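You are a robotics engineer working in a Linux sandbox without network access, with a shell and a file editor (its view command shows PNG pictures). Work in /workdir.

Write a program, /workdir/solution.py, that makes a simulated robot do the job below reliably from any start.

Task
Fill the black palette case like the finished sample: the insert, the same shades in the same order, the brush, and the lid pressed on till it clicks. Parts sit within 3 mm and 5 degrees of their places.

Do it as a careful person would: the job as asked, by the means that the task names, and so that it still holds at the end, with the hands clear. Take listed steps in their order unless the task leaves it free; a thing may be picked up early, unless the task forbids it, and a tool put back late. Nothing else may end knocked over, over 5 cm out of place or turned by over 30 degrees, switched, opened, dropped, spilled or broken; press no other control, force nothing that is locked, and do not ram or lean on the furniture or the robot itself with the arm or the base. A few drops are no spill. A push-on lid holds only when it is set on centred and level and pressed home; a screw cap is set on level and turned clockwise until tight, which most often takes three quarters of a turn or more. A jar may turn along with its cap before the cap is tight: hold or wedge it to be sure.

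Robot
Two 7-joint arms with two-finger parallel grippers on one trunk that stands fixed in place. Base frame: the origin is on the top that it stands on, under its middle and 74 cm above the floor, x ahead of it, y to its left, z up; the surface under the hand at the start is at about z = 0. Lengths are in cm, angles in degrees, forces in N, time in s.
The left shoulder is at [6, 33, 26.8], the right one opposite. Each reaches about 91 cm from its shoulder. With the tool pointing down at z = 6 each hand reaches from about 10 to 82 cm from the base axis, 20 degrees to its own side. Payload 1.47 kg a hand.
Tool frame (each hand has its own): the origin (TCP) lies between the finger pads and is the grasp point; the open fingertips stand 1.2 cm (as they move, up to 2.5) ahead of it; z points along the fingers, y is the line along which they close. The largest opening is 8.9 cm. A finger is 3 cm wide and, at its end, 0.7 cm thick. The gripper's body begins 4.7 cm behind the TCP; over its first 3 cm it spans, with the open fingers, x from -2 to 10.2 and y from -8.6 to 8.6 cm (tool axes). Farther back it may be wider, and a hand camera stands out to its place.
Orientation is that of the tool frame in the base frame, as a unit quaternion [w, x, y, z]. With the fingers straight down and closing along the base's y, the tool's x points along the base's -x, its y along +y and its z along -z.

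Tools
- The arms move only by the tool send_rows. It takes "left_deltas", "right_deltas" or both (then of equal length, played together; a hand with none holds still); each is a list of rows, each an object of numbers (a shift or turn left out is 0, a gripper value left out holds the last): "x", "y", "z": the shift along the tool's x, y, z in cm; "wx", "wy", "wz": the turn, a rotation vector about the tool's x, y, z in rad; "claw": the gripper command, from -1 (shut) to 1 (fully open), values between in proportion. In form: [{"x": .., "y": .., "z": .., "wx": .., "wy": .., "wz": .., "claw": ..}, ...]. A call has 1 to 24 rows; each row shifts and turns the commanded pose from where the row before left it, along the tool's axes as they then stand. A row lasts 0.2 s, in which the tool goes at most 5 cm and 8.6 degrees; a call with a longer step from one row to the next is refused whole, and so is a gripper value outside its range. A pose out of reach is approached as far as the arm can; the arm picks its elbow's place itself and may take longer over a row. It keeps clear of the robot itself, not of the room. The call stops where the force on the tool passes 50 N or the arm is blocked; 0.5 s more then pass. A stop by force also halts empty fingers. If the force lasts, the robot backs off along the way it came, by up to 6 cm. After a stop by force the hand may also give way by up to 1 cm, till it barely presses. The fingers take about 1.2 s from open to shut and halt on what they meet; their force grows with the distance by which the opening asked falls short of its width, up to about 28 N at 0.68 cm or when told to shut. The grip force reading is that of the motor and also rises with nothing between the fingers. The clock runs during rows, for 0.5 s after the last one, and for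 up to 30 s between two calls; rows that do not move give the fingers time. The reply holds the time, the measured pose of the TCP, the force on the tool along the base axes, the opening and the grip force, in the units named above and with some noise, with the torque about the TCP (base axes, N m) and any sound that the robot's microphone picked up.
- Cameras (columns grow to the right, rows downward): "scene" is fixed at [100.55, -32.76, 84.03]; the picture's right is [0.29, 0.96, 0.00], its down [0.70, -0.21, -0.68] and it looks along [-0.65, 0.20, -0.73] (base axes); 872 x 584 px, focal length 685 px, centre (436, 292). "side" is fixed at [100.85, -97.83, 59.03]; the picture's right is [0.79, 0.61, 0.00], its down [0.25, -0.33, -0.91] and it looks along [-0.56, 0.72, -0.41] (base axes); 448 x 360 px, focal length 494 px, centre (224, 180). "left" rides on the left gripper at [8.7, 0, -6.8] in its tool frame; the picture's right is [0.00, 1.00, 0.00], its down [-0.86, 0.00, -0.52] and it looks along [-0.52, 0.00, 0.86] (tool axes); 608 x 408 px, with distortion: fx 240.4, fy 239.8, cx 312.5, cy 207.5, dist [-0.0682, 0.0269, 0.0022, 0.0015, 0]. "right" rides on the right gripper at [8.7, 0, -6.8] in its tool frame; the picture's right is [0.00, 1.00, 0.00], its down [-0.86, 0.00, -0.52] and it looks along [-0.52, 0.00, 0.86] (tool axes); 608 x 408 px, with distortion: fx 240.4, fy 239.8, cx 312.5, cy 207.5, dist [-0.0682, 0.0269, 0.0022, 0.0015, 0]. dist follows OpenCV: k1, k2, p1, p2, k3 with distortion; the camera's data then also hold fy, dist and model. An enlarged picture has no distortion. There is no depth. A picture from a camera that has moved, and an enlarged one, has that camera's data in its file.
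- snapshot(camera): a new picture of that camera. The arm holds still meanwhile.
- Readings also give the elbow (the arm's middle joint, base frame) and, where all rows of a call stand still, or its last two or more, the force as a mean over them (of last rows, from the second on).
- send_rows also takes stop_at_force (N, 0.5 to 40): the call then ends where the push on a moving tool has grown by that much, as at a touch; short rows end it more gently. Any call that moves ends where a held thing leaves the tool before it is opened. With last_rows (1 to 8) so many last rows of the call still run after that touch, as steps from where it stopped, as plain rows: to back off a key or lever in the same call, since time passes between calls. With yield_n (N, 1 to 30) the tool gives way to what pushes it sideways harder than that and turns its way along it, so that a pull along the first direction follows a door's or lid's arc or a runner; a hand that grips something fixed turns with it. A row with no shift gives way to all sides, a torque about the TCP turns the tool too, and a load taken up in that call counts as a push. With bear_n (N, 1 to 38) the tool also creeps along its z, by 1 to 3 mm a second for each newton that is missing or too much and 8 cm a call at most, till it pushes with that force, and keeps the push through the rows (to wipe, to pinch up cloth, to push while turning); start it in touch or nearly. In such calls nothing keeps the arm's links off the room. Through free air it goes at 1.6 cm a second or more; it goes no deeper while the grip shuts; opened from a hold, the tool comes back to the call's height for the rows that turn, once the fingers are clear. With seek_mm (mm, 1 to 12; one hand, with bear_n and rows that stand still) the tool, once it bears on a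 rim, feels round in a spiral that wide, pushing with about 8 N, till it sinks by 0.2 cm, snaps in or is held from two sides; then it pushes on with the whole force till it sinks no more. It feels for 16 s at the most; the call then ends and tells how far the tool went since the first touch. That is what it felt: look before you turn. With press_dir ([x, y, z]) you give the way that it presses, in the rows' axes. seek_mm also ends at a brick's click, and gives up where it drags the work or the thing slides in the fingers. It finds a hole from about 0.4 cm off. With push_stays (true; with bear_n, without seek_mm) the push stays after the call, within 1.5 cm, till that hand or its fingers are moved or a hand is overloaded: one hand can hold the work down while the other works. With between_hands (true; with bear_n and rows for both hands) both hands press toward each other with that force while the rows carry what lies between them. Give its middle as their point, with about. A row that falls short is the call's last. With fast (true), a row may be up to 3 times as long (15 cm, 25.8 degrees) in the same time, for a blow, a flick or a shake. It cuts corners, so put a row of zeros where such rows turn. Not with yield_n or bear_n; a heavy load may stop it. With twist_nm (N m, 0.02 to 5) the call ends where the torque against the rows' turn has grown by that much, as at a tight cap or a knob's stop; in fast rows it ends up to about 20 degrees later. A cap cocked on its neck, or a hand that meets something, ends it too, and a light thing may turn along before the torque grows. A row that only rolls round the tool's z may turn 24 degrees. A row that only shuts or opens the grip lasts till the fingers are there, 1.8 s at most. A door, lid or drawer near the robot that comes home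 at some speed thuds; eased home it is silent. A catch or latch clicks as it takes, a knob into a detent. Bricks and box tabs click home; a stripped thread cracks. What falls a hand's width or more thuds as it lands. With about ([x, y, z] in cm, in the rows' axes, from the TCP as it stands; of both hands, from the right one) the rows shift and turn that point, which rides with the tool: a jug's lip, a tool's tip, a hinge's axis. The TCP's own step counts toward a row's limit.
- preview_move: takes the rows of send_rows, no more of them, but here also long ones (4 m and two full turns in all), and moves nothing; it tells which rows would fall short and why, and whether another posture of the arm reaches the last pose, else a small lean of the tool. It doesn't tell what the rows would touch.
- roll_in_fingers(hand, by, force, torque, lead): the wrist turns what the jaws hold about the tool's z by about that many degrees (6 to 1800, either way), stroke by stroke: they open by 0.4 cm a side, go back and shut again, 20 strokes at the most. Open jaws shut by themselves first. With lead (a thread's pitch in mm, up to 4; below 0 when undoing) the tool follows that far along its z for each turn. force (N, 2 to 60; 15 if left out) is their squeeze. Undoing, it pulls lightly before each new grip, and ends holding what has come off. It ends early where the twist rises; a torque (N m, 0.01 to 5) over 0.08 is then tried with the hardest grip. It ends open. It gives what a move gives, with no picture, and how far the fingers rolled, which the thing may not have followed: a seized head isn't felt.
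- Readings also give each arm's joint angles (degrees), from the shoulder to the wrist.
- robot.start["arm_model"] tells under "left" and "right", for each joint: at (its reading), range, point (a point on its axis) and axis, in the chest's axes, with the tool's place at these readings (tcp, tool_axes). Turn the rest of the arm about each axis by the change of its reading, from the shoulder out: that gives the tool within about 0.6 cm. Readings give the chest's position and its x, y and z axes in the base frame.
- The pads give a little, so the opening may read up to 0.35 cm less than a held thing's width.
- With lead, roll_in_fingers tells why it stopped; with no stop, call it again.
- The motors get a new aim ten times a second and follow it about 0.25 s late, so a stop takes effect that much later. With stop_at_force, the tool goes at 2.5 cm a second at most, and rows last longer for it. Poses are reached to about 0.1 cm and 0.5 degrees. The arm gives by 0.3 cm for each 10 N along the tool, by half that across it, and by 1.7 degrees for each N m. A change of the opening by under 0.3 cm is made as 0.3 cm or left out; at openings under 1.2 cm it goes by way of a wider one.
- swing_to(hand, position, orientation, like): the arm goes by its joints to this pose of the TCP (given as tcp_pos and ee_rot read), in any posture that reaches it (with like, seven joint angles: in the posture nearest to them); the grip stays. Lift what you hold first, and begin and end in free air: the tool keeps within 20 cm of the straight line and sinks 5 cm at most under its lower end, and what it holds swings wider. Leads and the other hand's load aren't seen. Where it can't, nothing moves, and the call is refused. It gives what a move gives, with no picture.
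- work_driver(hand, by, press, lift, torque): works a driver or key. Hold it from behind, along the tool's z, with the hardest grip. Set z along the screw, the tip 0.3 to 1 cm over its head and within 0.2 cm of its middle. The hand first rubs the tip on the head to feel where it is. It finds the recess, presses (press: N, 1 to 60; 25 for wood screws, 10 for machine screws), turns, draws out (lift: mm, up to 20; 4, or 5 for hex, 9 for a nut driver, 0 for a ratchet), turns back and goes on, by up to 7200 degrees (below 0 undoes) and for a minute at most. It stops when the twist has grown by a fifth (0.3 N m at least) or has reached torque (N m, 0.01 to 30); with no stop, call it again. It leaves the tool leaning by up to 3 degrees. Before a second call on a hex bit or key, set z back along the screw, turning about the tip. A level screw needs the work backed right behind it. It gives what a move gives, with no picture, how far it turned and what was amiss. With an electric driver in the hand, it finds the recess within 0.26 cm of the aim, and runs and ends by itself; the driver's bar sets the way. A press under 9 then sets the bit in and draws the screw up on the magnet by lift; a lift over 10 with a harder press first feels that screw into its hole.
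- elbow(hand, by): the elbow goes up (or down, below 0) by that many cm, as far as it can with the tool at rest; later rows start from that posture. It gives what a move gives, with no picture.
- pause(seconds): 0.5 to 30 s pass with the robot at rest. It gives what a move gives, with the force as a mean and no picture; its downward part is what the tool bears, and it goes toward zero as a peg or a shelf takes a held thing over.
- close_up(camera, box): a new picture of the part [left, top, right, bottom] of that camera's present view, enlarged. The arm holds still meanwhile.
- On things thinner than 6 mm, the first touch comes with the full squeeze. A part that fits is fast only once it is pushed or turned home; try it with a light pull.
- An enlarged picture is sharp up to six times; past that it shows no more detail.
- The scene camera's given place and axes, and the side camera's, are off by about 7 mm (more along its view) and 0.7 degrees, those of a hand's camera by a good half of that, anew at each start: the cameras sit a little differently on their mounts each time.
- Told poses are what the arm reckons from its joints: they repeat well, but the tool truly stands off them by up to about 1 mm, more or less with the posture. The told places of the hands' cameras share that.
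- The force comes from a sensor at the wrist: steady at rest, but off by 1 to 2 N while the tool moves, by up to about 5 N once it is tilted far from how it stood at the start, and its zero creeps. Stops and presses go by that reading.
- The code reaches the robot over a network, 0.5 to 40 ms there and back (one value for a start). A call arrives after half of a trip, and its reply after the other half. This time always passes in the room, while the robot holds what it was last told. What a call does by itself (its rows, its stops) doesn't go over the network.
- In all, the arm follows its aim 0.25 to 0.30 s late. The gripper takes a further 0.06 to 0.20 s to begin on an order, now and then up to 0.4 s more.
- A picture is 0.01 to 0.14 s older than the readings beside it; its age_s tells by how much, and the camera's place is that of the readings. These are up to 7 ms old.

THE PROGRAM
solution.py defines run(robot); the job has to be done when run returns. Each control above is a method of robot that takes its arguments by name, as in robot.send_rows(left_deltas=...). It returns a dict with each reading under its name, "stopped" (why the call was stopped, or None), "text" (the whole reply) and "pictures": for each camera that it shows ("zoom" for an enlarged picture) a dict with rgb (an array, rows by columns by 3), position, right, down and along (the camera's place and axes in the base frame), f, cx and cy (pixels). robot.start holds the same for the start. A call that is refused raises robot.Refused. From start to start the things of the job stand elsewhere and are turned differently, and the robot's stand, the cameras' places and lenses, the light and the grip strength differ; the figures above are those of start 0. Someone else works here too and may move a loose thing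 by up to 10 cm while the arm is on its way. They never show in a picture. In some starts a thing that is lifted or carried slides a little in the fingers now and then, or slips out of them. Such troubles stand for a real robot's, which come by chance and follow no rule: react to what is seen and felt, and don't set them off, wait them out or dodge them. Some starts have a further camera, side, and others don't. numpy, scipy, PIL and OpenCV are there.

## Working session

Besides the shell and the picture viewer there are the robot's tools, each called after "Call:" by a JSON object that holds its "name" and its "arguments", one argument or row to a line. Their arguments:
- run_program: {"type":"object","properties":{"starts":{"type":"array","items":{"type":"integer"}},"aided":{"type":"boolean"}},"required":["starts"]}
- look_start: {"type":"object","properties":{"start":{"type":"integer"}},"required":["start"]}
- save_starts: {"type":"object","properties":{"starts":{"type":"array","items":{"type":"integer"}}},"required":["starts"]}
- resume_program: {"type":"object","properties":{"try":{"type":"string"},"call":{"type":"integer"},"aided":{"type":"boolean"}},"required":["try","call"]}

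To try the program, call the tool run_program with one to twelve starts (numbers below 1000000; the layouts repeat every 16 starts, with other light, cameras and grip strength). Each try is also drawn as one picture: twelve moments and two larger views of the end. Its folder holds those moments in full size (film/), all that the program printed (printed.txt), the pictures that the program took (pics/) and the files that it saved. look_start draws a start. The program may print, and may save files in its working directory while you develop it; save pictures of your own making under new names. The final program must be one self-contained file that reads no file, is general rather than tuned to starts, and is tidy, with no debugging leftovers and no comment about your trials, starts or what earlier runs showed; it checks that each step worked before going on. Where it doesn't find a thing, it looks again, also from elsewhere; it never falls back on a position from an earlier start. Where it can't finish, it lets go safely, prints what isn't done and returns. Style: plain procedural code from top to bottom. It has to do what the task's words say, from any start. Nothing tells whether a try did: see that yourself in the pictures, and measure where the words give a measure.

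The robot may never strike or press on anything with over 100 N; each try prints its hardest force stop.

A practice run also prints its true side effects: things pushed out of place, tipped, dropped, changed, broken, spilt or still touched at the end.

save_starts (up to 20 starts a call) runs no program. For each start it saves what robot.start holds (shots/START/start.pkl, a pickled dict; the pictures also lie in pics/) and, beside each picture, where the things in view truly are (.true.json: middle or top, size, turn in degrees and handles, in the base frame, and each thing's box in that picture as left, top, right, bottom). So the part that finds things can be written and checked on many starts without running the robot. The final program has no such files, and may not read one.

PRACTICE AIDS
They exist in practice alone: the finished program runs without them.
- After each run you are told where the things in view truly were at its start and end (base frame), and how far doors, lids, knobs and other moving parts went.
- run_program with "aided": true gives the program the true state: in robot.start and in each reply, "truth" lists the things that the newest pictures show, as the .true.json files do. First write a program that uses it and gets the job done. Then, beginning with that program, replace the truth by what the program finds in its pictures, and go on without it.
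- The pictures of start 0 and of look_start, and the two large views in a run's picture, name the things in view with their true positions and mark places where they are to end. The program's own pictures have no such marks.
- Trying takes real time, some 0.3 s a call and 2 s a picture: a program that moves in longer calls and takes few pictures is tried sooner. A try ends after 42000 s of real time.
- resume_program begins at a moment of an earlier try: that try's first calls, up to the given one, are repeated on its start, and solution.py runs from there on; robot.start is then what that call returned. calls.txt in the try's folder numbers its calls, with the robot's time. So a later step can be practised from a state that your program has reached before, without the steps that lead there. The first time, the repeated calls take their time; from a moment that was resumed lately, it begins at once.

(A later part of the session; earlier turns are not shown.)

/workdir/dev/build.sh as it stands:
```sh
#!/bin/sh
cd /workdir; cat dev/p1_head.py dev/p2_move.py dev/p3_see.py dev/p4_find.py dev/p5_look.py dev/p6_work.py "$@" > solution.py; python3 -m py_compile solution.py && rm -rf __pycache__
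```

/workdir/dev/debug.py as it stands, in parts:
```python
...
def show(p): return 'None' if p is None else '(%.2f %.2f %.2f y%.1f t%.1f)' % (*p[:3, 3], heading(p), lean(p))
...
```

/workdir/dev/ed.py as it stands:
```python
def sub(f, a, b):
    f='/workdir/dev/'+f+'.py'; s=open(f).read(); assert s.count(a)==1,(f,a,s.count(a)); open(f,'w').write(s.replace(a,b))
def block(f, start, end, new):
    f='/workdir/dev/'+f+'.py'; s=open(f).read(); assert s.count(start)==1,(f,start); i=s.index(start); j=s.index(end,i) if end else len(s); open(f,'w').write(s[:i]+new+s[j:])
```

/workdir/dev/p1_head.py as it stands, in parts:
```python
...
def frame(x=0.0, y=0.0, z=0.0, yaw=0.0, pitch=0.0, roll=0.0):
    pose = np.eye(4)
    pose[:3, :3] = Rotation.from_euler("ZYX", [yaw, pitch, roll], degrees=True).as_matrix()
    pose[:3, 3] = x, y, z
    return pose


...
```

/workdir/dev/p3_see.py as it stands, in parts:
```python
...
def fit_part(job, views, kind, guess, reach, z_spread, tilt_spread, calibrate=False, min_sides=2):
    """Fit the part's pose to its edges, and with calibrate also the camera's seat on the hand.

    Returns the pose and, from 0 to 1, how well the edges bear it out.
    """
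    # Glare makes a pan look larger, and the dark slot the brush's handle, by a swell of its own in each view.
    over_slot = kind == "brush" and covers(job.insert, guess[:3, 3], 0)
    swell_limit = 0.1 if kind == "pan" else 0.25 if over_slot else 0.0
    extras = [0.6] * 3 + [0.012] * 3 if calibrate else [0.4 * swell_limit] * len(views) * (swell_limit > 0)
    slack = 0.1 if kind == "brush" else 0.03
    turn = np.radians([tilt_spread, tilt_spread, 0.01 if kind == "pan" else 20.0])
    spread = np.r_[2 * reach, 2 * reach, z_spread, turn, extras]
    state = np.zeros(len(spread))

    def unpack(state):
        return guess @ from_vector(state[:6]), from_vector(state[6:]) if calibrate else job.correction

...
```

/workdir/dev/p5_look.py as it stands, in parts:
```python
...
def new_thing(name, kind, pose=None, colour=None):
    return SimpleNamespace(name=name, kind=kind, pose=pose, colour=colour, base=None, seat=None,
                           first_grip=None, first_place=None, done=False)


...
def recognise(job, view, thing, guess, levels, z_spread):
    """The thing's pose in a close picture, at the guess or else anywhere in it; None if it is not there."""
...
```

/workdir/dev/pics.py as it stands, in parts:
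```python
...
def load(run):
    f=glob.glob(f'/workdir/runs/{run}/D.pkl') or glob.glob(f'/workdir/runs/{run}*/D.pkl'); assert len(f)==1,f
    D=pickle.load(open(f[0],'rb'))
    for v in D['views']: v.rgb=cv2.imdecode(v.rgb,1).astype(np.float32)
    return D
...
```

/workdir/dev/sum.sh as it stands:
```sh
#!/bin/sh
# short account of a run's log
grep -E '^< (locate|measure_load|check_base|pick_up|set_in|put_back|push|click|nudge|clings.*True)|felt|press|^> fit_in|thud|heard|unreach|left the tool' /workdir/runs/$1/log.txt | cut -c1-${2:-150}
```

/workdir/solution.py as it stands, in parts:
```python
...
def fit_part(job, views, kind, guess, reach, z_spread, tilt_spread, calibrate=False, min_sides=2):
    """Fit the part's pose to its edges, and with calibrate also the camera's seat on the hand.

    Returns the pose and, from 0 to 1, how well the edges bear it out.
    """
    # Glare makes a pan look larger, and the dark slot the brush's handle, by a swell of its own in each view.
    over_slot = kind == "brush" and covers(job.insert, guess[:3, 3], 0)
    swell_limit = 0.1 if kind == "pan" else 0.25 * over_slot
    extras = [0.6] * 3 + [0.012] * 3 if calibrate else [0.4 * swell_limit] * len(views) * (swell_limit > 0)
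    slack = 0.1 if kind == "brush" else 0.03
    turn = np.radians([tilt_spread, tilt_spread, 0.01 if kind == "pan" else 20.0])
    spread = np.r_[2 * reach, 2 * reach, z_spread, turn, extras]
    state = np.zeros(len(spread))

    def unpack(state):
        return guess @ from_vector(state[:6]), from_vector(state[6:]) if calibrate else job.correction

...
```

Call:
{"name": "run_program", "arguments": {
  "starts": [5,8,9,10,22,28]
}}

```text
start 5: the program crashed; ended at 612 s after 598 calls; force stops 0; side effects: none; picture: runs/027_start5/film.png
truly, at the start (base frame, cm): palette insert middle [20.9, 4.3, 1.5], turned -75.0 degrees; pink eyeshadow middle [52.6, -37.2, 2.3], turned 135.0 degrees; cream eyeshadow middle [44.4, -29.1, 2.3], turned 135.0 degrees; purple eyeshadow middle [62.4, -27.3, 2.3], turned 135.0 degrees; orange eyeshadow middle [54.3, -19.2, 2.3], turned 135.0 degrees; brown eyeshadow middle [53.5, -28.3, 2.3], turned 135.0 degrees; eye brush middle [30.6, 6.6, 2.1], turned 135.0 degrees; palette lid middle [10.4, -8.6, 1.4], turned -127.0 degrees; blue eyeshadow middle [48.5, -33.2, 2.3], turned 135.0 degrees; green eyeshadow middle [49.4, -24.2, 2.3], turned 135.0 degrees; finished sample middle [30.1, -23.6, 3.9], turned 135.0 degrees; palette case middle [37.7, -16.0, 1.5], turned 135.0 degrees; palette kit board middle [38.4, -15.3, 1.1], turned 135.0 degrees
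truly, at the end (base frame, cm): palette insert middle [37.8, -16.0, 1.8], turned 135.0 degrees; pink eyeshadow middle [41.7, -20.9, 2.2], turned 135.0 degrees; cream eyeshadow middle [39.5, -18.7, 2.2], turned 135.0 degrees; purple eyeshadow middle [37.3, -16.6, 2.2], turned 135.0 degrees; orange eyeshadow middle [35.1, -14.4, 2.2], turned 135.0 degrees; brown eyeshadow middle [32.9, -12.2, 2.2], turned -46.0 degrees; eye brush middle [30.6, 6.6, 2.1], turned 135.0 degrees; palette lid middle [10.4, -8.5, 1.4], turned -127.0 degrees; palette case middle [37.8, -16.0, 1.5], turned 135.0 degrees; palette kit board middle [38.4, -15.3, 1.1], turned 135.0 degrees; finished sample middle [30.2, -23.6, 3.9], turned 135.0 degrees; green eyeshadow middle [49.4, -24.2, 2.3], turned 135.0 degrees; blue eyeshadow middle [48.5, -33.2, 2.3], turned 135.0 degrees
Traceback (most recent call last):
  File "solution.py", line 1328, in run
    try: _run(robot)
         ~~~~^^^^^^^
  File "solution.py", line 1253, in run
    fit_in(job, part)
    ~~~~~~^^^^^^^^^^^
  File "solution.py", line 1290, in g
    r = f(job, *a, **k)
  File "solution.py", line 1217, in fit_in
    locate(job, part)
    ~~~~~~^^^^^^^^^^^
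  File "solution.py", line 1290, in g
    r = f(job, *a, **k)
  File "solution.py", line 785, in locate
    if thing.pose is not None and close_look(job, thing, thing.pose):
                                  ~~~~~~~~~~^^^^^^^^^^^^^^^^^^^^^^^^
  File "solution.py", line 755, in close_look
    pose = first and recognise(job, first, thing, guess, levels_for(job, thing), 1.0)
                     ~~~~~~~~~^^^^^^^^^^^^^^^^^^^^^^^^^^^^^^^^^^^^^^^^^^^^^^^^^^^^^^^
  File "solution.py", line 726, in recognise
    fits = [fit_from(guess)]
            ~~~~~~~~^^^^^^^
  File "solution.py", line 723, in fit_from
    pose, quality = fit_part(job, [view], thing.kind, start, 0.55, z_spread, TILT_SPREAD[thing.kind])
                    ~~~~~~~~^^^^^^^^^^^^^^^^^^^^^^^^^^^^^^^^^^^^^^^^^^^^^^^^^^^^^^^^^^^^^^^^^^^^^^^^^
  File "solution.py", line 1271, in fit_part
    p, q = _fit(job, views, kind, guess, *a, **k)
           ~~~~^^^^^^^^^^^^^^^^^^^^^^^^^^^^^^^^^^
  File "solution.py", line 511, in fit_part
    extras = [0.6] * 3 + [0.012] * 3 if calibrate else [0.4 * swell_limit] * len(views) * (swell_limit > 0)
                                                       ~~~~~~~~~~~~~~~~~~~~~~~~~~~~~~~~~^~~~~~~~~~~~~~~~~~~
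TypeError: can't multiply sequence by non-int of type 'numpy.bool'

start 8: the program crashed; ended at 540 s after 541 calls; force stops 0; side effects: none; picture: runs/027_start8/film.png
truly, at the start (base frame, cm): palette insert middle [20.2, -1.5, 1.5], turned -3.0 degrees; pink eyeshadow middle [52.5, -37.3, 2.3], turned 135.0 degrees; cream eyeshadow middle [44.4, -29.1, 2.3], turned 135.0 degrees; purple eyeshadow middle [62.4, -27.4, 2.3], turned 135.0 degrees; orange eyeshadow middle [54.3, -19.2, 2.3], turned 135.0 degrees; brown eyeshadow middle [53.5, -28.3, 2.3], turned 135.0 degrees; eye brush middle [30.6, 6.6, 2.1], turned 135.0 degrees; palette lid middle [47.9, -5.5, 1.4], turned 105.0 degrees; blue eyeshadow middle [48.5, -33.2, 2.3], turned 135.0 degrees; green eyeshadow middle [49.4, -24.2, 2.3], turned 135.0 degrees; finished sample middle [30.1, -23.6, 3.9], turned 135.0 degrees; palette case middle [37.7, -16.1, 1.5], turned 135.0 degrees; palette kit board middle [38.4, -15.3, 1.1], turned 135.0 degrees
truly, at the end (base frame, cm): palette insert middle [37.7, -15.9, 1.8], turned 135.0 degrees; pink eyeshadow middle [41.6, -20.9, 2.2], turned 135.0 degrees; cream eyeshadow middle [39.4, -18.7, 2.2], turned 136.0 degrees; purple eyeshadow middle [37.2, -16.5, 2.2], turned 133.0 degrees; orange eyeshadow middle [35.0, -14.3, 2.2], turned 135.0 degrees; brown eyeshadow middle [32.8, -12.1, 2.2], turned -46.0 degrees; eye brush middle [30.6, 6.6, 2.1], turned 135.0 degrees; palette lid middle [47.9, -5.5, 1.4], turned 105.0 degrees; palette case middle [37.7, -15.9, 1.5], turned 135.0 degrees; palette kit board middle [38.4, -15.3, 1.1], turned 135.0 degrees; finished sample middle [30.1, -23.6, 3.9], turned 135.0 degrees;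 green eyeshadow middle [49.4, -24.2, 2.3], turned 135.0 degrees; blue eyeshadow middle [48.5, -33.2, 2.3], turned 135.0 degrees
Traceback (most recent call last):
  File "solution.py", line 1328, in run
    try: _run(robot)
         ~~~~^^^^^^^
  File "solution.py", line 1253, in run
    fit_in(job, part)
    ~~~~~~^^^^^^^^^^^
  File "solution.py", line 1290, in g
    r = f(job, *a, **k)
  File "solution.py", line 1217, in fit_in
    locate(job, part)
    ~~~~~~^^^^^^^^^^^
  File "solution.py", line 1290, in g
    r = f(job, *a, **k)
  File "solution.py", line 785, in locate
    if thing.pose is not None and close_look(job, thing, thing.pose):
                                  ~~~~~~~~~~^^^^^^^^^^^^^^^^^^^^^^^^
  File "solution.py", line 755, in close_look
    pose = first and recognise(job, first, thing, guess, levels_for(job, thing), 1.0)
                     ~~~~~~~~~^^^^^^^^^^^^^^^^^^^^^^^^^^^^^^^^^^^^^^^^^^^^^^^^^^^^^^^
  File "solution.py", line 726, in recognise
    fits = [fit_from(guess)]
            ~~~~~~~~^^^^^^^
  File "solution.py", line 723, in fit_from
    pose, quality = fit_part(job, [view], thing.kind, start, 0.55, z_spread, TILT_SPREAD[thing.kind])
                    ~~~~~~~~^^^^^^^^^^^^^^^^^^^^^^^^^^^^^^^^^^^^^^^^^^^^^^^^^^^^^^^^^^^^^^^^^^^^^^^^^
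  File "solution.py", line 1271, in fit_part
    p, q = _fit(job, views, kind, guess, *a, **k)
           ~~~~^^^^^^^^^^^^^^^^^^^^^^^^^^^^^^^^^^
  File "solution.py", line 511, in fit_part
    extras = [0.6] * 3 + [0.012] * 3 if calibrate else [0.4 * swell_limit] * len(views) * (swell_limit > 0)
                                                       ~~~~~~~~~~~~~~~~~~~~~~~~~~~~~~~~~^~~~~~~~~~~~~~~~~~~
TypeError: can't multiply sequence by non-int of type 'numpy.bool'

start 9: the program crashed; ended at 529 s after 542 calls; force stops 0; side effects: none; picture: runs/027_start9/film.png
truly, at the start (base frame, cm): palette insert middle [40.1, -0.6, 1.5], turned -145.0 degrees; pink eyeshadow middle [52.6, -37.2, 2.3], turned 135.0 degrees; cream eyeshadow middle [44.4, -29.1, 2.3], turned 135.0 degrees; purple eyeshadow middle [62.4, -27.3, 2.3], turned 135.0 degrees; orange eyeshadow middle [54.3, -19.2, 2.3], turned 135.0 degrees; brown eyeshadow middle [53.5, -28.3, 2.3], turned 135.0 degrees; eye brush middle [30.6, 6.6, 2.1], turned 135.0 degrees; palette lid middle [17.6, -11.9, 1.4], turned 40.0 degrees; blue eyeshadow middle [48.5, -33.2, 2.3], turned 135.0 degrees; green eyeshadow middle [49.4, -24.2, 2.3], turned 135.0 degrees; finished sample middle [30.1, -23.6, 3.9], turned 135.0 degrees; palette case middle [37.7, -16.0, 1.5], turned 135.0 degrees; palette kit board middle [38.4, -15.3, 1.1], turned 135.0 degrees
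truly, at the end (base frame, cm): palette insert middle [37.8, -16.0, 1.9], turned 135.0 degrees; pink eyeshadow middle [41.6, -20.9, 2.2], turned 134.0 degrees; cream eyeshadow middle [39.4, -18.7, 2.2], turned 135.0 degrees; purple eyeshadow middle [37.2, -16.5, 2.2], turned 125.0 degrees; orange eyeshadow middle [35.1, -14.3, 2.2], turned 126.0 degrees; brown eyeshadow middle [32.8, -12.1, 2.2], turned -45.0 degrees; eye brush middle [30.6, 6.6, 2.1], turned 135.0 degrees; palette lid middle [17.6, -11.9, 1.4], turned 40.0 degrees; palette case middle [37.7, -16.0, 1.5], turned 135.0 degrees; palette kit board middle [38.4, -15.3, 1.1], turned 135.0 degrees; finished sample middle [30.1, -23.6, 3.9], turned 135.0 degrees; green eyeshadow middle [49.4, -24.2, 2.3], turned 135.0 degrees; blue eyeshadow middle [48.5, -33.2, 2.3], turned 135.0 degrees
Traceback (most recent call last):
  File "solution.py", line 1328, in run
    try: _run(robot)
         ~~~~^^^^^^^
  File "solution.py", line 1253, in run
    fit_in(job, part)
    ~~~~~~^^^^^^^^^^^
  File "solution.py", line 1290, in g
    r = f(job, *a, **k)
  File "solution.py", line 1217, in fit_in
    locate(job, part)
    ~~~~~~^^^^^^^^^^^
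  File "solution.py", line 1290, in g
    r = f(job, *a, **k)
  File "solution.py", line 785, in locate
    if thing.pose is not None and close_look(job, thing, thing.pose):
                                  ~~~~~~~~~~^^^^^^^^^^^^^^^^^^^^^^^^
  File "solution.py", line 755, in close_look
    pose = first and recognise(job, first, thing, guess, levels_for(job, thing), 1.0)
                     ~~~~~~~~~^^^^^^^^^^^^^^^^^^^^^^^^^^^^^^^^^^^^^^^^^^^^^^^^^^^^^^^
  File "solution.py", line 726, in recognise
    fits = [fit_from(guess)]
            ~~~~~~~~^^^^^^^
  File "solution.py", line 723, in fit_from
    pose, quality = fit_part(job, [view], thing.kind, start, 0.55, z_spread, TILT_SPREAD[thing.kind])
                    ~~~~~~~~^^^^^^^^^^^^^^^^^^^^^^^^^^^^^^^^^^^^^^^^^^^^^^^^^^^^^^^^^^^^^^^^^^^^^^^^^
  File "solution.py", line 1271, in fit_part
    p, q = _fit(job, views, kind, guess, *a, **k)
           ~~~~^^^^^^^^^^^^^^^^^^^^^^^^^^^^^^^^^^
  File "solution.py", line 511, in fit_part
    extras = [0.6] * 3 + [0.012] * 3 if calibrate else [0.4 * swell_limit] * len(views) * (swell_limit > 0)
                                                       ~~~~~~~~~~~~~~~~~~~~~~~~~~~~~~~~~^~~~~~~~~~~~~~~~~~~
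TypeError: can't multiply sequence by non-int of type 'numpy.bool'

start 10: the program crashed; ended at 540 s after 541 calls; force stops 0; side effects: none; picture: runs/027_start10/film.png
truly, at the start (base frame, cm): palette insert middle [25.0, 0.9, 1.5], turned 135.0 degrees; pink eyeshadow middle [52.6, -37.2, 2.3], turned 135.0 degrees; cream eyeshadow middle [44.4, -29.1, 2.3], turned 135.0 degrees; purple eyeshadow middle [62.4, -27.3, 2.3], turned 135.0 degrees; orange eyeshadow middle [54.3, -19.2, 2.3], turned 135.0 degrees; brown eyeshadow middle [53.5, -28.3, 2.3], turned 135.0 degrees; eye brush middle [30.6, 6.6, 2.1], turned 135.0 degrees; palette lid middle [12.2, -8.8, 1.4], turned -118.0 degrees; blue eyeshadow middle [48.5, -33.2, 2.3], turned 135.0 degrees; green eyeshadow middle [49.4, -24.2, 2.3], turned 135.0 degrees; finished sample middle [30.1, -23.6, 3.9], turned 135.0 degrees; palette case middle [37.7, -16.0, 1.5], turned 135.0 degrees; palette kit board middle [38.4, -15.3, 1.1], turned 135.0 degrees
truly, at the end (base frame, cm): palette insert middle [37.7, -16.0, 1.9], turned 135.0 degrees; pink eyeshadow middle [41.5, -20.9, 2.2], turned 134.0 degrees; cream eyeshadow middle [39.3, -18.7, 2.2], turned 134.0 degrees; purple eyeshadow middle [37.2, -16.6, 2.2], turned 135.0 degrees; orange eyeshadow middle [35.0, -14.3, 2.2], turned 135.0 degrees; brown eyeshadow middle [32.7, -12.1, 2.2], turned -45.0 degrees; eye brush middle [30.6, 6.6, 2.1], turned 135.0 degrees; palette lid middle [12.2, -8.8, 1.4], turned -118.0 degrees; palette case middle [37.7, -16.0, 1.5], turned 135.0 degrees; palette kit board middle [38.4, -15.3, 1.1], turned 135.0 degrees; finished sample middle [30.1, -23.6, 3.9], turned 135.0 degrees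; green eyeshadow middle [49.4, -24.2, 2.3], turned 135.0 degrees; blue eyeshadow middle [48.5, -33.2, 2.3], turned 135.0 degrees
Traceback (most recent call last):
  File "solution.py", line 1328, in run
    try: _run(robot)
         ~~~~^^^^^^^
  File "solution.py", line 1253, in run
    fit_in(job, part)
    ~~~~~~^^^^^^^^^^^
  File "solution.py", line 1290, in g
    r = f(job, *a, **k)
  File "solution.py", line 1217, in fit_in
    locate(job, part)
    ~~~~~~^^^^^^^^^^^
  File "solution.py", line 1290, in g
    r = f(job, *a, **k)
  File "solution.py", line 785, in locate
    if thing.pose is not None and close_look(job, thing, thing.pose):
                                  ~~~~~~~~~~^^^^^^^^^^^^^^^^^^^^^^^^
  File "solution.py", line 755, in close_look
    pose = first and recognise(job, first, thing, guess, levels_for(job, thing), 1.0)
                     ~~~~~~~~~^^^^^^^^^^^^^^^^^^^^^^^^^^^^^^^^^^^^^^^^^^^^^^^^^^^^^^^
  File "solution.py", line 726, in recognise
    fits = [fit_from(guess)]
            ~~~~~~~~^^^^^^^
  File "solution.py", line 723, in fit_from
    pose, quality = fit_part(job, [view], thing.kind, start, 0.55, z_spread, TILT_SPREAD[thing.kind])
                    ~~~~~~~~^^^^^^^^^^^^^^^^^^^^^^^^^^^^^^^^^^^^^^^^^^^^^^^^^^^^^^^^^^^^^^^^^^^^^^^^^
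  File "solution.py", line 1271, in fit_part
    p, q = _fit(job, views, kind, guess, *a, **k)
           ~~~~^^^^^^^^^^^^^^^^^^^^^^^^^^^^^^^^^^
  File "solution.py", line 511, in fit_part
    extras = [0.6] * 3 + [0.012] * 3 if calibrate else [0.4 * swell_limit] * len(views) * (swell_limit > 0)
                                                       ~~~~~~~~~~~~~~~~~~~~~~~~~~~~~~~~~^~~~~~~~~~~~~~~~~~~
TypeError: can't multiply sequence by non-int of type 'numpy.bool'

start 22: the program crashed; ended at 533 s after 540 calls; force stops 0; side effects: none; picture: runs/027_start22/film.png
truly, at the start (base frame, cm): palette insert middle [23.5, 1.3, 1.5], turned 131.0 degrees; pink eyeshadow middle [52.6, -37.2, 2.3], turned 135.0 degrees; cream eyeshadow middle [44.4, -29.1, 2.3], turned 135.0 degrees; purple eyeshadow middle [62.4, -27.3, 2.3], turned 135.0 degrees; orange eyeshadow middle [54.3, -19.2, 2.3], turned 135.0 degrees; brown eyeshadow middle [53.5, -28.3, 2.3], turned 135.0 degrees; eye brush middle [30.6, 6.6, 2.1], turned 135.0 degrees; palette lid middle [9.6, -10.1, 1.4], turned 57.0 degrees; blue eyeshadow middle [48.5, -33.2, 2.3], turned 135.0 degrees; green eyeshadow middle [49.4, -24.2, 2.3], turned 135.0 degrees; finished sample middle [30.1, -23.6, 3.9], turned 135.0 degrees; palette kit board middle [38.4, -15.3, 1.1], turned 135.0 degrees; palette case middle [37.7, -16.0, 1.5], turned 135.0 degrees
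truly, at the end (base frame, cm): palette insert middle [37.7, -15.9, 1.9], turned 135.0 degrees; pink eyeshadow middle [41.5, -20.9, 2.2], turned 135.0 degrees; cream eyeshadow middle [39.3, -18.6, 2.2], turned 135.0 degrees; purple eyeshadow middle [37.1, -16.5, 2.2], turned 135.0 degrees; orange eyeshadow middle [34.9, -14.3, 2.2], turned 135.0 degrees; brown eyeshadow middle [32.7, -12.0, 2.2], turned -46.0 degrees; eye brush middle [30.6, 6.6, 2.1], turned 135.0 degrees; palette lid middle [9.6, -10.1, 1.4], turned 57.0 degrees; palette case middle [37.7, -15.9, 1.5], turned 135.0 degrees; palette kit board middle [38.4, -15.3, 1.1], turned 135.0 degrees; finished sample middle [30.1, -23.6, 3.9], turned 135.0 degrees; green eyeshadow middle [49.4, -24.2, 2.3], turned 135.0 degrees; blue eyeshadow middle [48.5, -33.2, 2.3], turned 135.0 degrees
Traceback (most recent call last):
  File "solution.py", line 1328, in run
    try: _run(robot)
         ~~~~^^^^^^^
  File "solution.py", line 1253, in run
    fit_in(job, part)
    ~~~~~~^^^^^^^^^^^
  File "solution.py", line 1290, in g
    r = f(job, *a, **k)
  File "solution.py", line 1217, in fit_in
    locate(job, part)
    ~~~~~~^^^^^^^^^^^
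  File "solution.py", line 1290, in g
    r = f(job, *a, **k)
  File "solution.py", line 785, in locate
    if thing.pose is not None and close_look(job, thing, thing.pose):
                                  ~~~~~~~~~~^^^^^^^^^^^^^^^^^^^^^^^^
  File "solution.py", line 755, in close_look
    pose = first and recognise(job, first, thing, guess, levels_for(job, thing), 1.0)
                     ~~~~~~~~~^^^^^^^^^^^^^^^^^^^^^^^^^^^^^^^^^^^^^^^^^^^^^^^^^^^^^^^
  File "solution.py", line 726, in recognise
    fits = [fit_from(guess)]
            ~~~~~~~~^^^^^^^
  File "solution.py", line 723, in fit_from
    pose, quality = fit_part(job, [view], thing.kind, start, 0.55, z_spread, TILT_SPREAD[thing.kind])
                    ~~~~~~~~^^^^^^^^^^^^^^^^^^^^^^^^^^^^^^^^^^^^^^^^^^^^^^^^^^^^^^^^^^^^^^^^^^^^^^^^^
  File "solution.py", line 1271, in fit_part
    p, q = _fit(job, views, kind, guess, *a, **k)
           ~~~~^^^^^^^^^^^^^^^^^^^^^^^^^^^^^^^^^^
  File "solution.py", line 511, in fit_part
    extras = [0.6] * 3 + [0.012] * 3 if calibrate else [0.4 * swell_limit] * len(views) * (swell_limit > 0)
                                                       ~~~~~~~~~~~~~~~~~~~~~~~~~~~~~~~~~^~~~~~~~~~~~~~~~~~~
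TypeError: can't multiply sequence by non-int of type 'numpy.bool'

start 28: the program crashed; ended at 530 s after 540 calls; force stops 0; side effects: none; picture: runs/027_start28/film.png
truly, at the start (base frame, cm): palette insert middle [32.0, -6.1, 1.5], turned 135.0 degrees; pink eyeshadow middle [59.6, -44.3, 2.3], turned 135.0 degrees; cream eyeshadow middle [51.5, -36.2, 2.3], turned 135.0 degrees; purple eyeshadow middle [69.5, -34.4, 2.3], turned 135.0 degrees; orange eyeshadow middle [61.4, -26.3, 2.3], turned 135.0 degrees; brown eyeshadow middle [60.5, -35.3, 2.3], turned 135.0 degrees; eye brush middle [37.7, -0.5, 2.1], turned 135.0 degrees; palette lid middle [25.3, -12.9, 1.4], turned 135.0 degrees; blue eyeshadow middle [55.6, -40.3, 2.3], turned 135.0 degrees; green eyeshadow middle [56.4, -31.2, 2.3], turned 135.0 degrees; finished sample middle [37.2, -30.7, 3.9], turned 135.0 degrees; palette case middle [44.8, -23.1, 1.5], turned 135.0 degrees; palette kit board middle [45.5, -22.4, 1.1], turned 135.0 degrees
truly, at the end (base frame, cm): palette insert middle [44.8, -23.1, 1.9], turned 135.0 degrees; pink eyeshadow middle [48.6, -28.1, 2.2], turned 135.0 degrees; cream eyeshadow middle [46.4, -25.9, 2.2], turned 135.0 degrees; purple eyeshadow middle [44.2, -23.7, 2.2], turned 135.0 degrees; orange eyeshadow middle [42.0, -21.5, 2.2], turned 135.0 degrees; brown eyeshadow middle [39.9, -19.3, 2.2], turned 135.0 degrees; eye brush middle [37.7, -0.5, 2.1], turned 135.0 degrees; palette lid middle [25.3, -12.9, 1.4], turned 135.0 degrees; palette case middle [44.8, -23.1, 1.5], turned 135.0 degrees; palette kit board middle [45.5, -22.4, 1.1], turned 135.0 degrees; finished sample middle [37.2, -30.7, 3.9], turned 135.0 degrees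; green eyeshadow middle [56.4, -31.2, 2.3], turned 135.0 degrees; blue eyeshadow middle [55.6, -40.3, 2.3], turned 135.0 degrees
Traceback (most recent call last):
  File "solution.py", line 1328, in run
    try: _run(robot)
         ~~~~^^^^^^^
  File "solution.py", line 1253, in run
    fit_in(job, part)
    ~~~~~~^^^^^^^^^^^
  File "solution.py", line 1290, in g
    r = f(job, *a, **k)
  File "solution.py", line 1217, in fit_in
    locate(job, part)
    ~~~~~~^^^^^^^^^^^
  File "solution.py", line 1290, in g
    r = f(job, *a, **k)
  File "solution.py", line 785, in locate
    if thing.pose is not None and close_look(job, thing, thing.pose):
                                  ~~~~~~~~~~^^^^^^^^^^^^^^^^^^^^^^^^
  File "solution.py", line 755, in close_look
    pose = first and recognise(job, first, thing, guess, levels_for(job, thing), 1.0)
                     ~~~~~~~~~^^^^^^^^^^^^^^^^^^^^^^^^^^^^^^^^^^^^^^^^^^^^^^^^^^^^^^^
  File "solution.py", line 726, in recognise
    fits = [fit_from(guess)]
            ~~~~~~~~^^^^^^^
  File "solution.py", line 723, in fit_from
    pose, quality = fit_part(job, [view], thing.kind, start, 0.55, z_spread, TILT_SPREAD[thing.kind])
                    ~~~~~~~~^^^^^^^^^^^^^^^^^^^^^^^^^^^^^^^^^^^^^^^^^^^^^^^^^^^^^^^^^^^^^^^^^^^^^^^^^
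  File "solution.py", line 1271, in fit_part
    p, q = _fit(job, views, kind, guess, *a, **k)
           ~~~~^^^^^^^^^^^^^^^^^^^^^^^^^^^^^^^^^^
  File "solution.py", line 511, in fit_part
    extras = [0.6] * 3 + [0.012] * 3 if calibrate else [0.4 * swell_limit] * len(views) * (swell_limit > 0)
                                                       ~~~~~~~~~~~~~~~~~~~~~~~~~~~~~~~~~^~~~~~~~~~~~~~~~~~~
TypeError: can't multiply sequence by non-int of type 'numpy.bool'
```

```bash
cd /workdir; grep -n 'swell' dev/p3_see.py; cat > /tmp/e.py <<'E'
exec(open('/workdir/dev/ed.py').read())
sub('p3_see','''    swell_limit = 0.1 if kind == "pan" else 0.25 * over_slot
''','''    swell_limit = 0.1 if kind == "pan" else 0.25 if over_slot else 0.0
''')
E
python3 /tmp/e.py
cat > /tmp/t.py <<'E'
exec(open('/workdir/dev/off.py').read())
exec(open('/workdir/dev/p5_look.py').read())
D=load('025_start7')
for i in (73,74,77,81,85,99,100):
    ns,k,guess,p,q,corr,screens,a,kw=D['fits'][i]
    v=D['views'][ns[0]]; v.screens=screens[0]
    ins=new_thing('insert','insert',frame(37.63,-16.16,2.44,135)); br=new_thing('brush','brush')
    job=SimpleNamespace(correction=corr,insert=ins,brush=br,held=None,things=[ins,br])
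    r=recognise(job,v,br,guess,[2.1,1.3],1.0); print(i,show(p),'%.2f'%q,None if r is None else show(r))
E
python3 /tmp/t.py; dev/build.sh dev/debug.py; for s in 5 8 9 10 22 28; do echo == $s; dev/sum.sh 027_start$s 140 | grep -E 'False|left the tool|unreach|clings|nudge|off seat.*shade|shade.*off seat'; done
```

```text
188:    # Glare makes a pan look larger, and the dark slot the brush's handle, by a swell of its own in each view.
190:    swell_limit = 0.1 if kind == "pan" else 0.25 * over_slot
191:    extras = [0.6] * 3 + [0.012] * 3 if calibrate else [0.4 * swell_limit] * len(views) * (swell_limit > 0)
201:        swells = np.clip(state[6:], -swell_limit, swell_limit) if swell_limit else np.zeros(len(views))
202:        return np.concatenate([edge_errors(view, found, *unpack(state)) - swell * (found[:, 0] < FERRULE[0] - 0.1)
203:                               for view, found, swell in zip(views, edges, swells)])
73 (30.50 6.16 1.85 y130.6 t0.3) 0.45 (30.81 6.37 1.75 y135.3 t0.3)
74 (30.80 6.37 1.76 y135.3 t0.3) 0.94 (30.80 6.37 1.76 y135.3 t0.3)
77 (38.69 -15.15 3.85 y134.9 t0.1) 1.00 (38.71 -15.17 3.81 y134.8 t0.0)
81 (39.05 -15.07 3.19 y135.1 t0.8) 0.31 None
85 (38.80 -15.02 2.52 y134.9 t0.1) 0.59 (38.85 -14.95 2.53 y136.1 t0.1)
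99 (42.15 -23.23 2.15 y-134.8 t0.1) 0.62 None
100 (41.55 -15.94 2.25 y135.3 t0.3) 0.77 None
== 5
< measure_load insert False (-0.00 0.00 1.57 y180.0 t0.2) t163
< set_in insert False  t163
   press (38.27 -15.54 5.33 y-45.0 t0.5) [-2.4, 0.0, 8.3] 0.0 None [] None False
   press (38.30 -15.53 5.28 y-45.0 t0.3) [-4.0, -3.1, 13.5] 0.0 None [] None False
   press (38.31 -15.55 5.01 y-45.0 t0.4) [-5.4, -2.1, 19.4] 0.0 None [] None False
   press (38.32 -15.56 5.00 y-45.0 t0.5) [-6.7, -3.3, 26.4] 0.0 None [] None False
   press (38.32 -15.56 4.97 y-45.0 t0.6) [-6.7, -3.9, 30.5] 0.0 None [] None False
< locate shade 1  (41.74 -20.93 2.41 y135.1 t0.3) off seat (-0.05 -0.02 0.03 y0.0 t0.3) t349
< locate shade 2  (39.57 -18.69 2.44 y135.0 t0.4) off seat (-0.04 -0.08 0.06 y0.0 t0.4) t410
< locate shade 3  (37.38 -16.49 2.39 y135.0 t0.3) off seat (-0.01 -0.06 0.00 y-0.0 t0.3) t470
< locate shade 4  (35.17 -14.30 2.41 y135.0 t0.3) off seat (0.03 -0.02 0.03 y0.0 t0.3) t528
< locate shade 5  (32.94 -12.04 2.30 y135.1 t0.4) off seat (0.13 0.05 -0.09 y-0.0 t0.4) t594
== 8
   press (38.24 -15.52 5.28 y-44.9 t0.4) [-1.1, -0.1, 7.6] 0.0 None [] None False
   press (38.22 -15.50 5.02 y-44.9 t0.3) [-3.1, -1.5, 13.8] 0.0 None [] None False
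< locate shade 1  (41.55 -20.79 2.45 y135.2 t0.2) off seat (-0.03 0.01 0.00 y0.0 t0.2) t276
< locate shade 2  (39.36 -18.57 2.53 y135.2 t0.1) off seat (0.00 -0.01 0.09 y0.0 t0.1) t336
< locate shade 3  (37.15 -16.38 2.48 y135.3 t0.3) off seat (-0.02 0.01 0.03 y-0.0 t0.3) t396
< locate shade 4  (34.98 -14.21 2.56 y135.3 t0.3) off seat (-0.02 -0.01 0.12 y0.0 t0.3) t456
< locate shade 5  (32.73 -11.90 2.38 y134.7 t0.4) off seat (0.15 -0.01 -0.06 y0.0 t0.4) t521
== 9
   press (38.02 -15.51 5.32 y-45.0 t0.4) [-1.6, -0.8, 7.0] 0.0 None [] None False
   press (38.05 -15.53 5.08 y-45.0 t0.3) [-3.8, -1.9, 13.2] 0.0 None [] None False
   press (38.04 -15.52 4.97 y-45.0 t0.4) [-5.7, -2.6, 20.9] 0.0 None [] None False
< locate shade 1  (41.51 -20.91 2.46 y135.1 t0.2) off seat (-0.11 0.02 0.09 y-0.0 t0.2) t265
< locate shade 2  (39.21 -18.59 2.23 y135.0 t0.1) off seat (0.09 -0.05 -0.14 y-0.0 t0.1) t328
< locate shade 3  (37.13 -16.49 2.38 y135.0 t0.1) off seat (0.00 -0.01 0.00 y-0.0 t0.1) t389
< locate shade 4  (34.98 -14.24 2.34 y135.0 t0.1) off seat (0.02 -0.05 -0.03 y-0.0 t0.1) t445
< locate shade 5  (32.72 -12.06 2.38 y134.7 t0.1) off seat (0.10 -0.01 0.01 y-0.0 t0.1) t510
== 10
   press (38.30 -15.62 5.23 y-45.0 t0.3) [-0.7, -0.3, 7.4] 0.0 None [] None False
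   press (38.34 -15.62 4.96 y-45.0 t0.3) [-3.3, -1.7, 14.0] 0.0 None [] None False
< locate shade 1  (41.60 -20.92 2.42 y135.0 t0.2) off seat (-0.06 -0.04 0.02 y-0.0 t0.2) t274
< locate shade 2  (39.37 -18.63 2.32 y135.1 t0.2) off seat (0.05 -0.08 -0.09 y-0.0 t0.2) t335
< locate shade 3  (37.30 -16.58 2.49 y135.1 t0.2) off seat (-0.09 -0.01 0.09 y-0.0 t0.2) t393
< locate shade 4  (35.02 -14.26 2.38 y135.2 t0.2) off seat (0.05 -0.08 -0.02 y-0.0 t0.2) t454
< locate shade 5  (32.84 -12.11 2.46 y134.9 t0.2) off seat (0.14 -0.04 0.06 y-0.0 t0.2) t521
== 22
   press (38.29 -15.60 5.19 y-45.0 t0.7) [-0.6, -0.5, 7.6] 0.0 None [] None False
   press (38.29 -15.57 4.98 y-45.2 t0.6) [-2.4, -2.2, 13.5] 0.0 None [] None False
< locate shade 1  (41.57 -20.88 2.42 y135.2 t0.0) off seat (-0.05 0.04 0.03 y-0.0 t0.0) t276
< locate shade 2  (39.42 -18.67 2.42 y135.3 t0.1) off seat (-0.03 0.00 0.03 y-0.0 t0.1) t336
< locate shade 3  (37.25 -16.48 2.40 y135.3 t0.1) off seat (-0.03 -0.03 0.01 y-0.0 t0.1) t394
< locate shade 4  (35.00 -14.23 2.36 y135.3 t0.2) off seat (0.08 -0.01 -0.04 y-0.0 t0.2) t451
< locate shade 5  (32.84 -11.99 2.37 y134.8 t0.2) off seat (0.14 -0.05 -0.03 y-0.0 t0.2) t516
== 28
   press (45.17 -22.72 5.36 y-44.5 t0.1) [-0.8, -0.5, 8.1] 0.0 None [] None False
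   press (45.28 -22.67 5.02 y-44.4 t0.1) [-2.2, -0.9, 14.1] 0.0 None [] None False
   press (45.26 -22.68 4.94 y-44.4 t0.1) [-5.3, -1.7, 20.4] 0.0 None [] None False
< locate shade 1  (48.49 -28.10 2.52 y135.2 t0.0) off seat (-0.08 0.07 0.12 y-0.0 t0.0) t277
< locate shade 2  (46.29 -25.88 2.41 y135.2 t0.1) off seat (-0.02 0.03 0.01 y-0.0 t0.1) t339
< locate shade 3  (44.17 -23.72 2.47 y135.3 t0.1) off seat (-0.07 0.05 0.07 y-0.0 t0.1) t399
< locate shade 4  (42.01 -21.49 2.53 y135.3 t0.1) off seat (-0.04 -0.02 0.13 y-0.0 t0.1) t455
< locate shade 5  (39.85 -19.25 2.47 y135.2 t0.2) off seat (-0.00 -0.07 0.07 y-0.0 t0.2) t512
```

```bash
cd /workdir; awk '/< pick_up insert/{p=1} p{print} /push_insert_home/{exit}' runs/027_start5/log.txt | cut -c1-210 | grep -v 'stop_at_force' | head -50
```

```text
< pick_up insert  True (-0.00 0.00 1.57 y180.0 t0.2) t157
> set_in insert
  t158 send (21.09 4.26 6.29 y104.6 t0.1)  err [-0.13  0.04  0.01] [0.06 0.01 0.06] F [0.2, -0.1, -0.5] w 5.08 
  t162 send (43.08 -10.08 6.28 y-45.0 t0.0)  err [0.08 0.09 0.09] [-0.11  0.04  0.03] F [0.2, -0.1, -0.2] w 5.08 
> measure_load insert
    fit#15 insert [23] from (43.09 -9.96 4.80 y135.1 t0.3) -> (43.24 -9.78 4.69 y134.2 t2.2) q0.48
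    cand insert 23 4.8 0.19(36.6 -18.3 138) 0.17(43.0 -9.8 134) 0.12(44.8 -11.6 134)
    not white (36.57 -18.31 4.80 y138.0 t0.0)
    fit#16 insert [23] from (43.02 -9.76 4.80 y134.0 t0.0) -> (43.25 -9.78 4.70 y134.2 t2.3) q0.48
    fit#17 insert [23] from (44.82 -11.56 4.80 y134.0 t0.0) -> (43.93 -10.63 4.34 y135.3 t1.4) q0.48
< measure_load insert False (-0.00 0.00 1.57 y180.0 t0.2) t163
< set_in insert False  t163
> put_back 
  t169 send (21.05 4.33 6.28 y104.9 t0.0)  err [-0.15  0.02  0.05] [ 0.18 -0.14  0.25] F [0.3, -0.2, -0.3] w 5.08 
  t170 send (21.05 4.33 5.10 y104.9 t0.0)  err [-0.2   0.07  0.03] [ 0.18 -0.14  0.09] F [0.2, 0.1, -0.5] w 5.08 
> let_go 
  open 5.45 -> 5.45 0.1 F [0.1, -0.1, -0.2] (21.00 4.31 3.93 y104.6 t0.3)
  open 5.80 -> 5.85 0.1 F [0.1, -0.1, -0.1] (21.00 4.31 3.93 y104.6 t0.2)
  open 6.15 -> 6.12 0.0 F [0.2, 0.0, -0.3] (20.99 4.33 3.87 y104.6 t0.2)
  open 6.50 -> 6.53 0.0 F [0.2, 0.0, -0.2] (21.00 4.33 3.73 y104.6 t0.2)
  t187 send (20.97 4.33 6.74 y104.5 t0.3)  err [-0.04 -0.05  0.09] [ 0.15 -0.55  0.09] F [0.2, -0.2, -0.1] w 6.53 
> clings insert
    fit#18 insert [24] from (20.32 4.21 5.54 y-75.4 t0.1) -> (20.30 4.15 5.55 y-75.4 t0.4) q0.24
    fit#19 insert [24] from (21.70 4.57 5.55 y-75.4 t0.1) -> (21.85 4.55 5.56 y-75.2 t0.4) q0.28
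< clings insert False  t188
< let_go    t188
< put_back  True  t188
> locate case
  open 8.88 -> 8.88 0.1 F [0.3, -0.1, 0.0] (21.00 4.34 6.78 y104.6 t0.2)
  t192 send (20.97 4.33 10.50 y104.5 t0.3)  err [ 0.02 -0.    0.04] [ 0.15 -0.55  0.09] F [0.1, 0.1, -0.3] w 8.88 
  t197 send (39.13 -14.32 10.50 y-45.0 t0.0)  err [-0.07  0.05 -0.12] [-0.34  0.39  0.18] F [0.2, -0.1, -0.1] w 8.88 
  t198 send (39.13 -14.32 8.87 y-45.0 t0.0)  err [-0.08  0.14 -0.08] [-0.34  0.39  0.29] F [0.2, 0.0, -0.1] w 8.88 
    fit#20 case [25] from (37.82 -15.95 1.97 y135.0 t0.2) -> (37.84 -15.96 1.99 y134.9 t0.3) q1.00
  t200 send (36.04 -17.44 8.89 y-45.0 t0.0)  err [-0.05  0.1  -0.13] [-0.44  0.43  0.29] F [0.4, -0.1, -0.2] w 8.88 
    fit#21 case [25, 26] from (37.84 -15.96 1.99 y134.9 t0.3) -> (37.84 -15.97 1.98 y135.1 t0.2) q1.00
< locate case  (37.84 -15.97 1.98 y135.1 t0.2) t201
> locate insert
  open 8.88 -> 8.88 0.1 F [0.3, 0.0, -0.1] (36.14 -17.41 8.72 y-44.7 t0.5)
  t204 send (36.04 -17.44 10.50 y-45.0 t0.0)  err [-0.09  0.13 -0.15] [-0.38  0.28  0.39] F [0.4, 0.0, -0.4] w 8.88 
  t208 send (19.02 3.58 10.50 y104.5 t0.0)  err [ 0.01 -0.01  0.01] [ 0.09 -0.07  0.32] F [0.3, -0.1, -0.4] w 8.88 
  t209 send (19.02 3.58 9.35 y104.5 t0.0)  err [ 0.08 -0.04 -0.06] [ 0.09 -0.07  0.25] F [0.6, -0.1, -0.3] w 8.88 
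    fit#22 insert [27] from (20.97 4.32 2.45 y-75.5 t0.5) -> (21.15 4.32 2.02 y-75.3 t0.5) q1.00
  t211 send (23.46 4.68 8.92 y104.5 t0.0)  err [-0.01 -0.06 -0.03] [ 0.02 -0.16  0.25] F [0.2, -0.1, -0.6] w 8.88 
    fit#23 insert [27, 28] from (21.15 4.32 2.02 y-75.3 t0.5) -> (21.15 4.31 2.02 y-75.3 t0.4) q1.00
< locate insert  (21.15 4.31 2.02 y-75.3 t0.4) t212
> pick_up insert 
  open 6.50 -> 6.47 0.0 F [0.1, -0.2, -0.3] (23.47 4.69 8.90 y104.8 t0.1)
  t216 send (21.15 4.31 6.07 y104.7 t0.0)  err [-0.03 -0.03 -0.02] [ 0.09 -0.07 -0.04] F [0.4, -0.3, -0.6] w 6.47 
  open 4.30 -> 5.08 24.8 F [0.4, -0.2, -0.5] (21.15 4.23 3.60 y104.8 t0.2)
  t226 send (21.17 4.26 5.07 y104.6 t0.3)  err [-0.07  0.04  0.01] [ 0.15 -0.44  0.19] F [0.4, -0.2, -0.7] w 5.08 
```

Call:
{"name": "run_program", "arguments": {
  "starts": [8,10,22,28]
}}

```text
start 8: the program ran to its end; ended at 709 s after 702 calls; force stops 0; side effects: none; picture: runs/028_start8/film.png
truly, at the start (base frame, cm): palette insert middle [20.2, -1.5, 1.5], turned -3.0 degrees; pink eyeshadow middle [52.5, -37.3, 2.3], turned 135.0 degrees; cream eyeshadow middle [44.4, -29.1, 2.3], turned 135.0 degrees; purple eyeshadow middle [62.4, -27.4, 2.3], turned 135.0 degrees; orange eyeshadow middle [54.3, -19.2, 2.3], turned 135.0 degrees; brown eyeshadow middle [53.5, -28.3, 2.3], turned 135.0 degrees; eye brush middle [30.6, 6.6, 2.1], turned 135.0 degrees; palette lid middle [47.9, -5.5, 1.4], turned 105.0 degrees; blue eyeshadow middle [48.5, -33.2, 2.3], turned 135.0 degrees; green eyeshadow middle [49.4, -24.2, 2.3], turned 135.0 degrees; finished sample middle [30.1, -23.6, 3.9], turned 135.0 degrees; palette case middle [37.7, -16.1, 1.5], turned 135.0 degrees; palette kit board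 middle [38.4, -15.3, 1.1], turned 135.0 degrees
truly, at the end (base frame, cm): palette insert middle [37.6, -16.0, 1.9], turned 135.0 degrees; pink eyeshadow middle [41.5, -21.0, 2.2], turned 134.0 degrees; cream eyeshadow middle [39.3, -18.8, 2.2], turned 137.0 degrees; purple eyeshadow middle [37.1, -16.6, 2.2], turned 135.0 degrees; orange eyeshadow middle [34.9, -14.4, 2.2], turned 136.0 degrees; brown eyeshadow middle [32.7, -12.2, 2.2], turned -44.0 degrees; eye brush middle [38.8, -14.8, 2.3], turned 135.0 degrees; palette lid middle [37.6, -16.1, 2.5], turned -45.0 degrees; palette case middle [37.6, -16.1, 1.5], turned 135.0 degrees; finished sample middle [30.1, -23.6, 3.9], turned 135.0 degrees; palette kit board middle [38.4, -15.3, 1.1], turned 135.0 degrees; green eyeshadow middle [49.4, -24.2, 2.3], turned 135.0 degrees; blue eyeshadow middle [48.5, -33.2, 2.3], turned 135.0 degrees
Done: the case is filled like the sample and its lid has clicked shut.

start 10: the program ran to its end; ended at 714 s after 712 calls; force stops 0; side effects: none; picture: runs/028_start10/film.png
truly, at the start (base frame, cm): palette insert middle [25.0, 0.9, 1.5], turned 135.0 degrees; pink eyeshadow middle [52.6, -37.2, 2.3], turned 135.0 degrees; cream eyeshadow middle [44.4, -29.1, 2.3], turned 135.0 degrees; purple eyeshadow middle [62.4, -27.3, 2.3], turned 135.0 degrees; orange eyeshadow middle [54.3, -19.2, 2.3], turned 135.0 degrees; brown eyeshadow middle [53.5, -28.3, 2.3], turned 135.0 degrees; eye brush middle [30.6, 6.6, 2.1], turned 135.0 degrees; palette lid middle [12.2, -8.8, 1.4], turned -118.0 degrees; blue eyeshadow middle [48.5, -33.2, 2.3], turned 135.0 degrees; green eyeshadow middle [49.4, -24.2, 2.3], turned 135.0 degrees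; finished sample middle [30.1, -23.6, 3.9], turned 135.0 degrees; palette case middle [37.7, -16.0, 1.5], turned 135.0 degrees; palette kit board middle [38.4, -15.3, 1.1], turned 135.0 degrees
truly, at the end (base frame, cm): palette insert middle [37.7, -16.0, 1.8], turned 135.0 degrees; pink eyeshadow middle [41.5, -20.9, 2.2], turned 137.0 degrees; cream eyeshadow middle [39.3, -18.7, 2.2], turned 134.0 degrees; purple eyeshadow middle [37.1, -16.5, 2.2], turned 132.0 degrees; orange eyeshadow middle [34.9, -14.3, 2.2], turned 137.0 degrees; brown eyeshadow middle [32.7, -12.1, 2.2], turned -43.0 degrees; eye brush middle [38.8, -14.8, 2.3], turned 135.0 degrees; palette lid middle [37.7, -16.1, 2.5], turned 135.0 degrees; palette case middle [37.7, -16.1, 1.5], turned 135.0 degrees; finished sample middle [30.1, -23.6, 3.9], turned 135.0 degrees; palette kit board middle [38.4, -15.3, 1.1], turned 135.0 degrees; green eyeshadow middle [49.4, -24.2, 2.3], turned 135.0 degrees; blue eyeshadow middle [48.5, -33.2, 2.3], turned 135.0 degrees
Done: the case is filled like the sample and its lid has clicked shut.

start 22: the program ran to its end; ended at 751 s after 750 calls; force stops 0; side effects: none; picture: runs/028_start22/film.png
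truly, at the start (base frame, cm): palette insert middle [23.5, 1.3, 1.5], turned 131.0 degrees; pink eyeshadow middle [52.6, -37.2, 2.3], turned 135.0 degrees; cream eyeshadow middle [44.4, -29.1, 2.3], turned 135.0 degrees; purple eyeshadow middle [62.4, -27.3, 2.3], turned 135.0 degrees; orange eyeshadow middle [54.3, -19.2, 2.3], turned 135.0 degrees; brown eyeshadow middle [53.5, -28.3, 2.3], turned 135.0 degrees; eye brush middle [30.6, 6.6, 2.1], turned 135.0 degrees; palette lid middle [9.6, -10.1, 1.4], turned 57.0 degrees; blue eyeshadow middle [48.5, -33.2, 2.3], turned 135.0 degrees; green eyeshadow middle [49.4, -24.2, 2.3], turned 135.0 degrees; finished sample middle [30.1, -23.6, 3.9], turned 135.0 degrees; palette kit board middle [38.4, -15.3, 1.1], turned 135.0 degrees; palette case middle [37.7, -16.0, 1.5], turned 135.0 degrees
truly, at the end (base frame, cm): palette insert middle [37.8, -15.9, 1.8], turned 135.0 degrees; pink eyeshadow middle [41.7, -20.9, 2.2], turned 135.0 degrees; cream eyeshadow middle [39.5, -18.7, 2.2], turned 135.0 degrees; purple eyeshadow middle [37.3, -16.4, 2.2], turned 135.0 degrees; orange eyeshadow middle [35.1, -14.3, 2.2], turned 135.0 degrees; brown eyeshadow middle [32.9, -12.1, 2.2], turned -55.0 degrees; eye brush middle [38.9, -14.7, 2.3], turned 136.0 degrees; palette lid middle [37.8, -15.9, 2.5], turned -45.0 degrees; palette case middle [37.8, -15.9, 1.5], turned 135.0 degrees; finished sample middle [30.2, -23.6, 3.9], turned 135.0 degrees; palette kit board middle [38.5, -15.3, 1.1], turned 135.0 degrees; green eyeshadow middle [49.4, -24.1, 2.3], turned 135.0 degrees; blue eyeshadow middle [48.6, -33.2, 2.3], turned 135.0 degrees
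Done: the case is filled like the sample and its lid has clicked shut.

start 28: the program ran to its end; ended at 700 s after 704 calls; force stops 0; side effects: none; picture: runs/028_start28/film.png
truly, at the start (base frame, cm): palette insert middle [32.0, -6.1, 1.5], turned 135.0 degrees; pink eyeshadow middle [59.6, -44.3, 2.3], turned 135.0 degrees; cream eyeshadow middle [51.5, -36.2, 2.3], turned 135.0 degrees; purple eyeshadow middle [69.5, -34.4, 2.3], turned 135.0 degrees; orange eyeshadow middle [61.4, -26.3, 2.3], turned 135.0 degrees; brown eyeshadow middle [60.5, -35.3, 2.3], turned 135.0 degrees; eye brush middle [37.7, -0.5, 2.1], turned 135.0 degrees; palette lid middle [25.3, -12.9, 1.4], turned 135.0 degrees; blue eyeshadow middle [55.6, -40.3, 2.3], turned 135.0 degrees; green eyeshadow middle [56.4, -31.2, 2.3], turned 135.0 degrees; finished sample middle [37.2, -30.7, 3.9], turned 135.0 degrees; palette case middle [44.8, -23.1, 1.5], turned 135.0 degrees; palette kit board middle [45.5, -22.4, 1.1], turned 135.0 degrees
truly, at the end (base frame, cm): palette insert middle [44.9, -23.0, 1.8], turned 135.0 degrees; pink eyeshadow middle [48.7, -27.9, 2.2], turned 135.0 degrees; cream eyeshadow middle [46.5, -25.7, 2.2], turned 135.0 degrees; purple eyeshadow middle [44.3, -23.6, 2.2], turned 135.0 degrees; orange eyeshadow middle [42.1, -21.4, 2.2], turned 135.0 degrees; brown eyeshadow middle [39.9, -19.2, 2.2], turned 135.0 degrees; eye brush middle [46.0, -21.8, 2.3], turned 135.0 degrees; palette lid middle [44.9, -23.1, 2.5], turned -45.0 degrees; palette case middle [44.9, -23.1, 1.5], turned 135.0 degrees; finished sample middle [37.2, -30.7, 3.9], turned 135.0 degrees; palette kit board middle [45.5, -22.4, 1.1], turned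 135.0 degrees; green eyeshadow middle [56.5, -31.2, 2.3], turned 135.0 degrees; blue eyeshadow middle [55.6, -40.3, 2.3], turned 135.0 degrees
Done: the case is filled like the sample and its lid has clicked shut.
```

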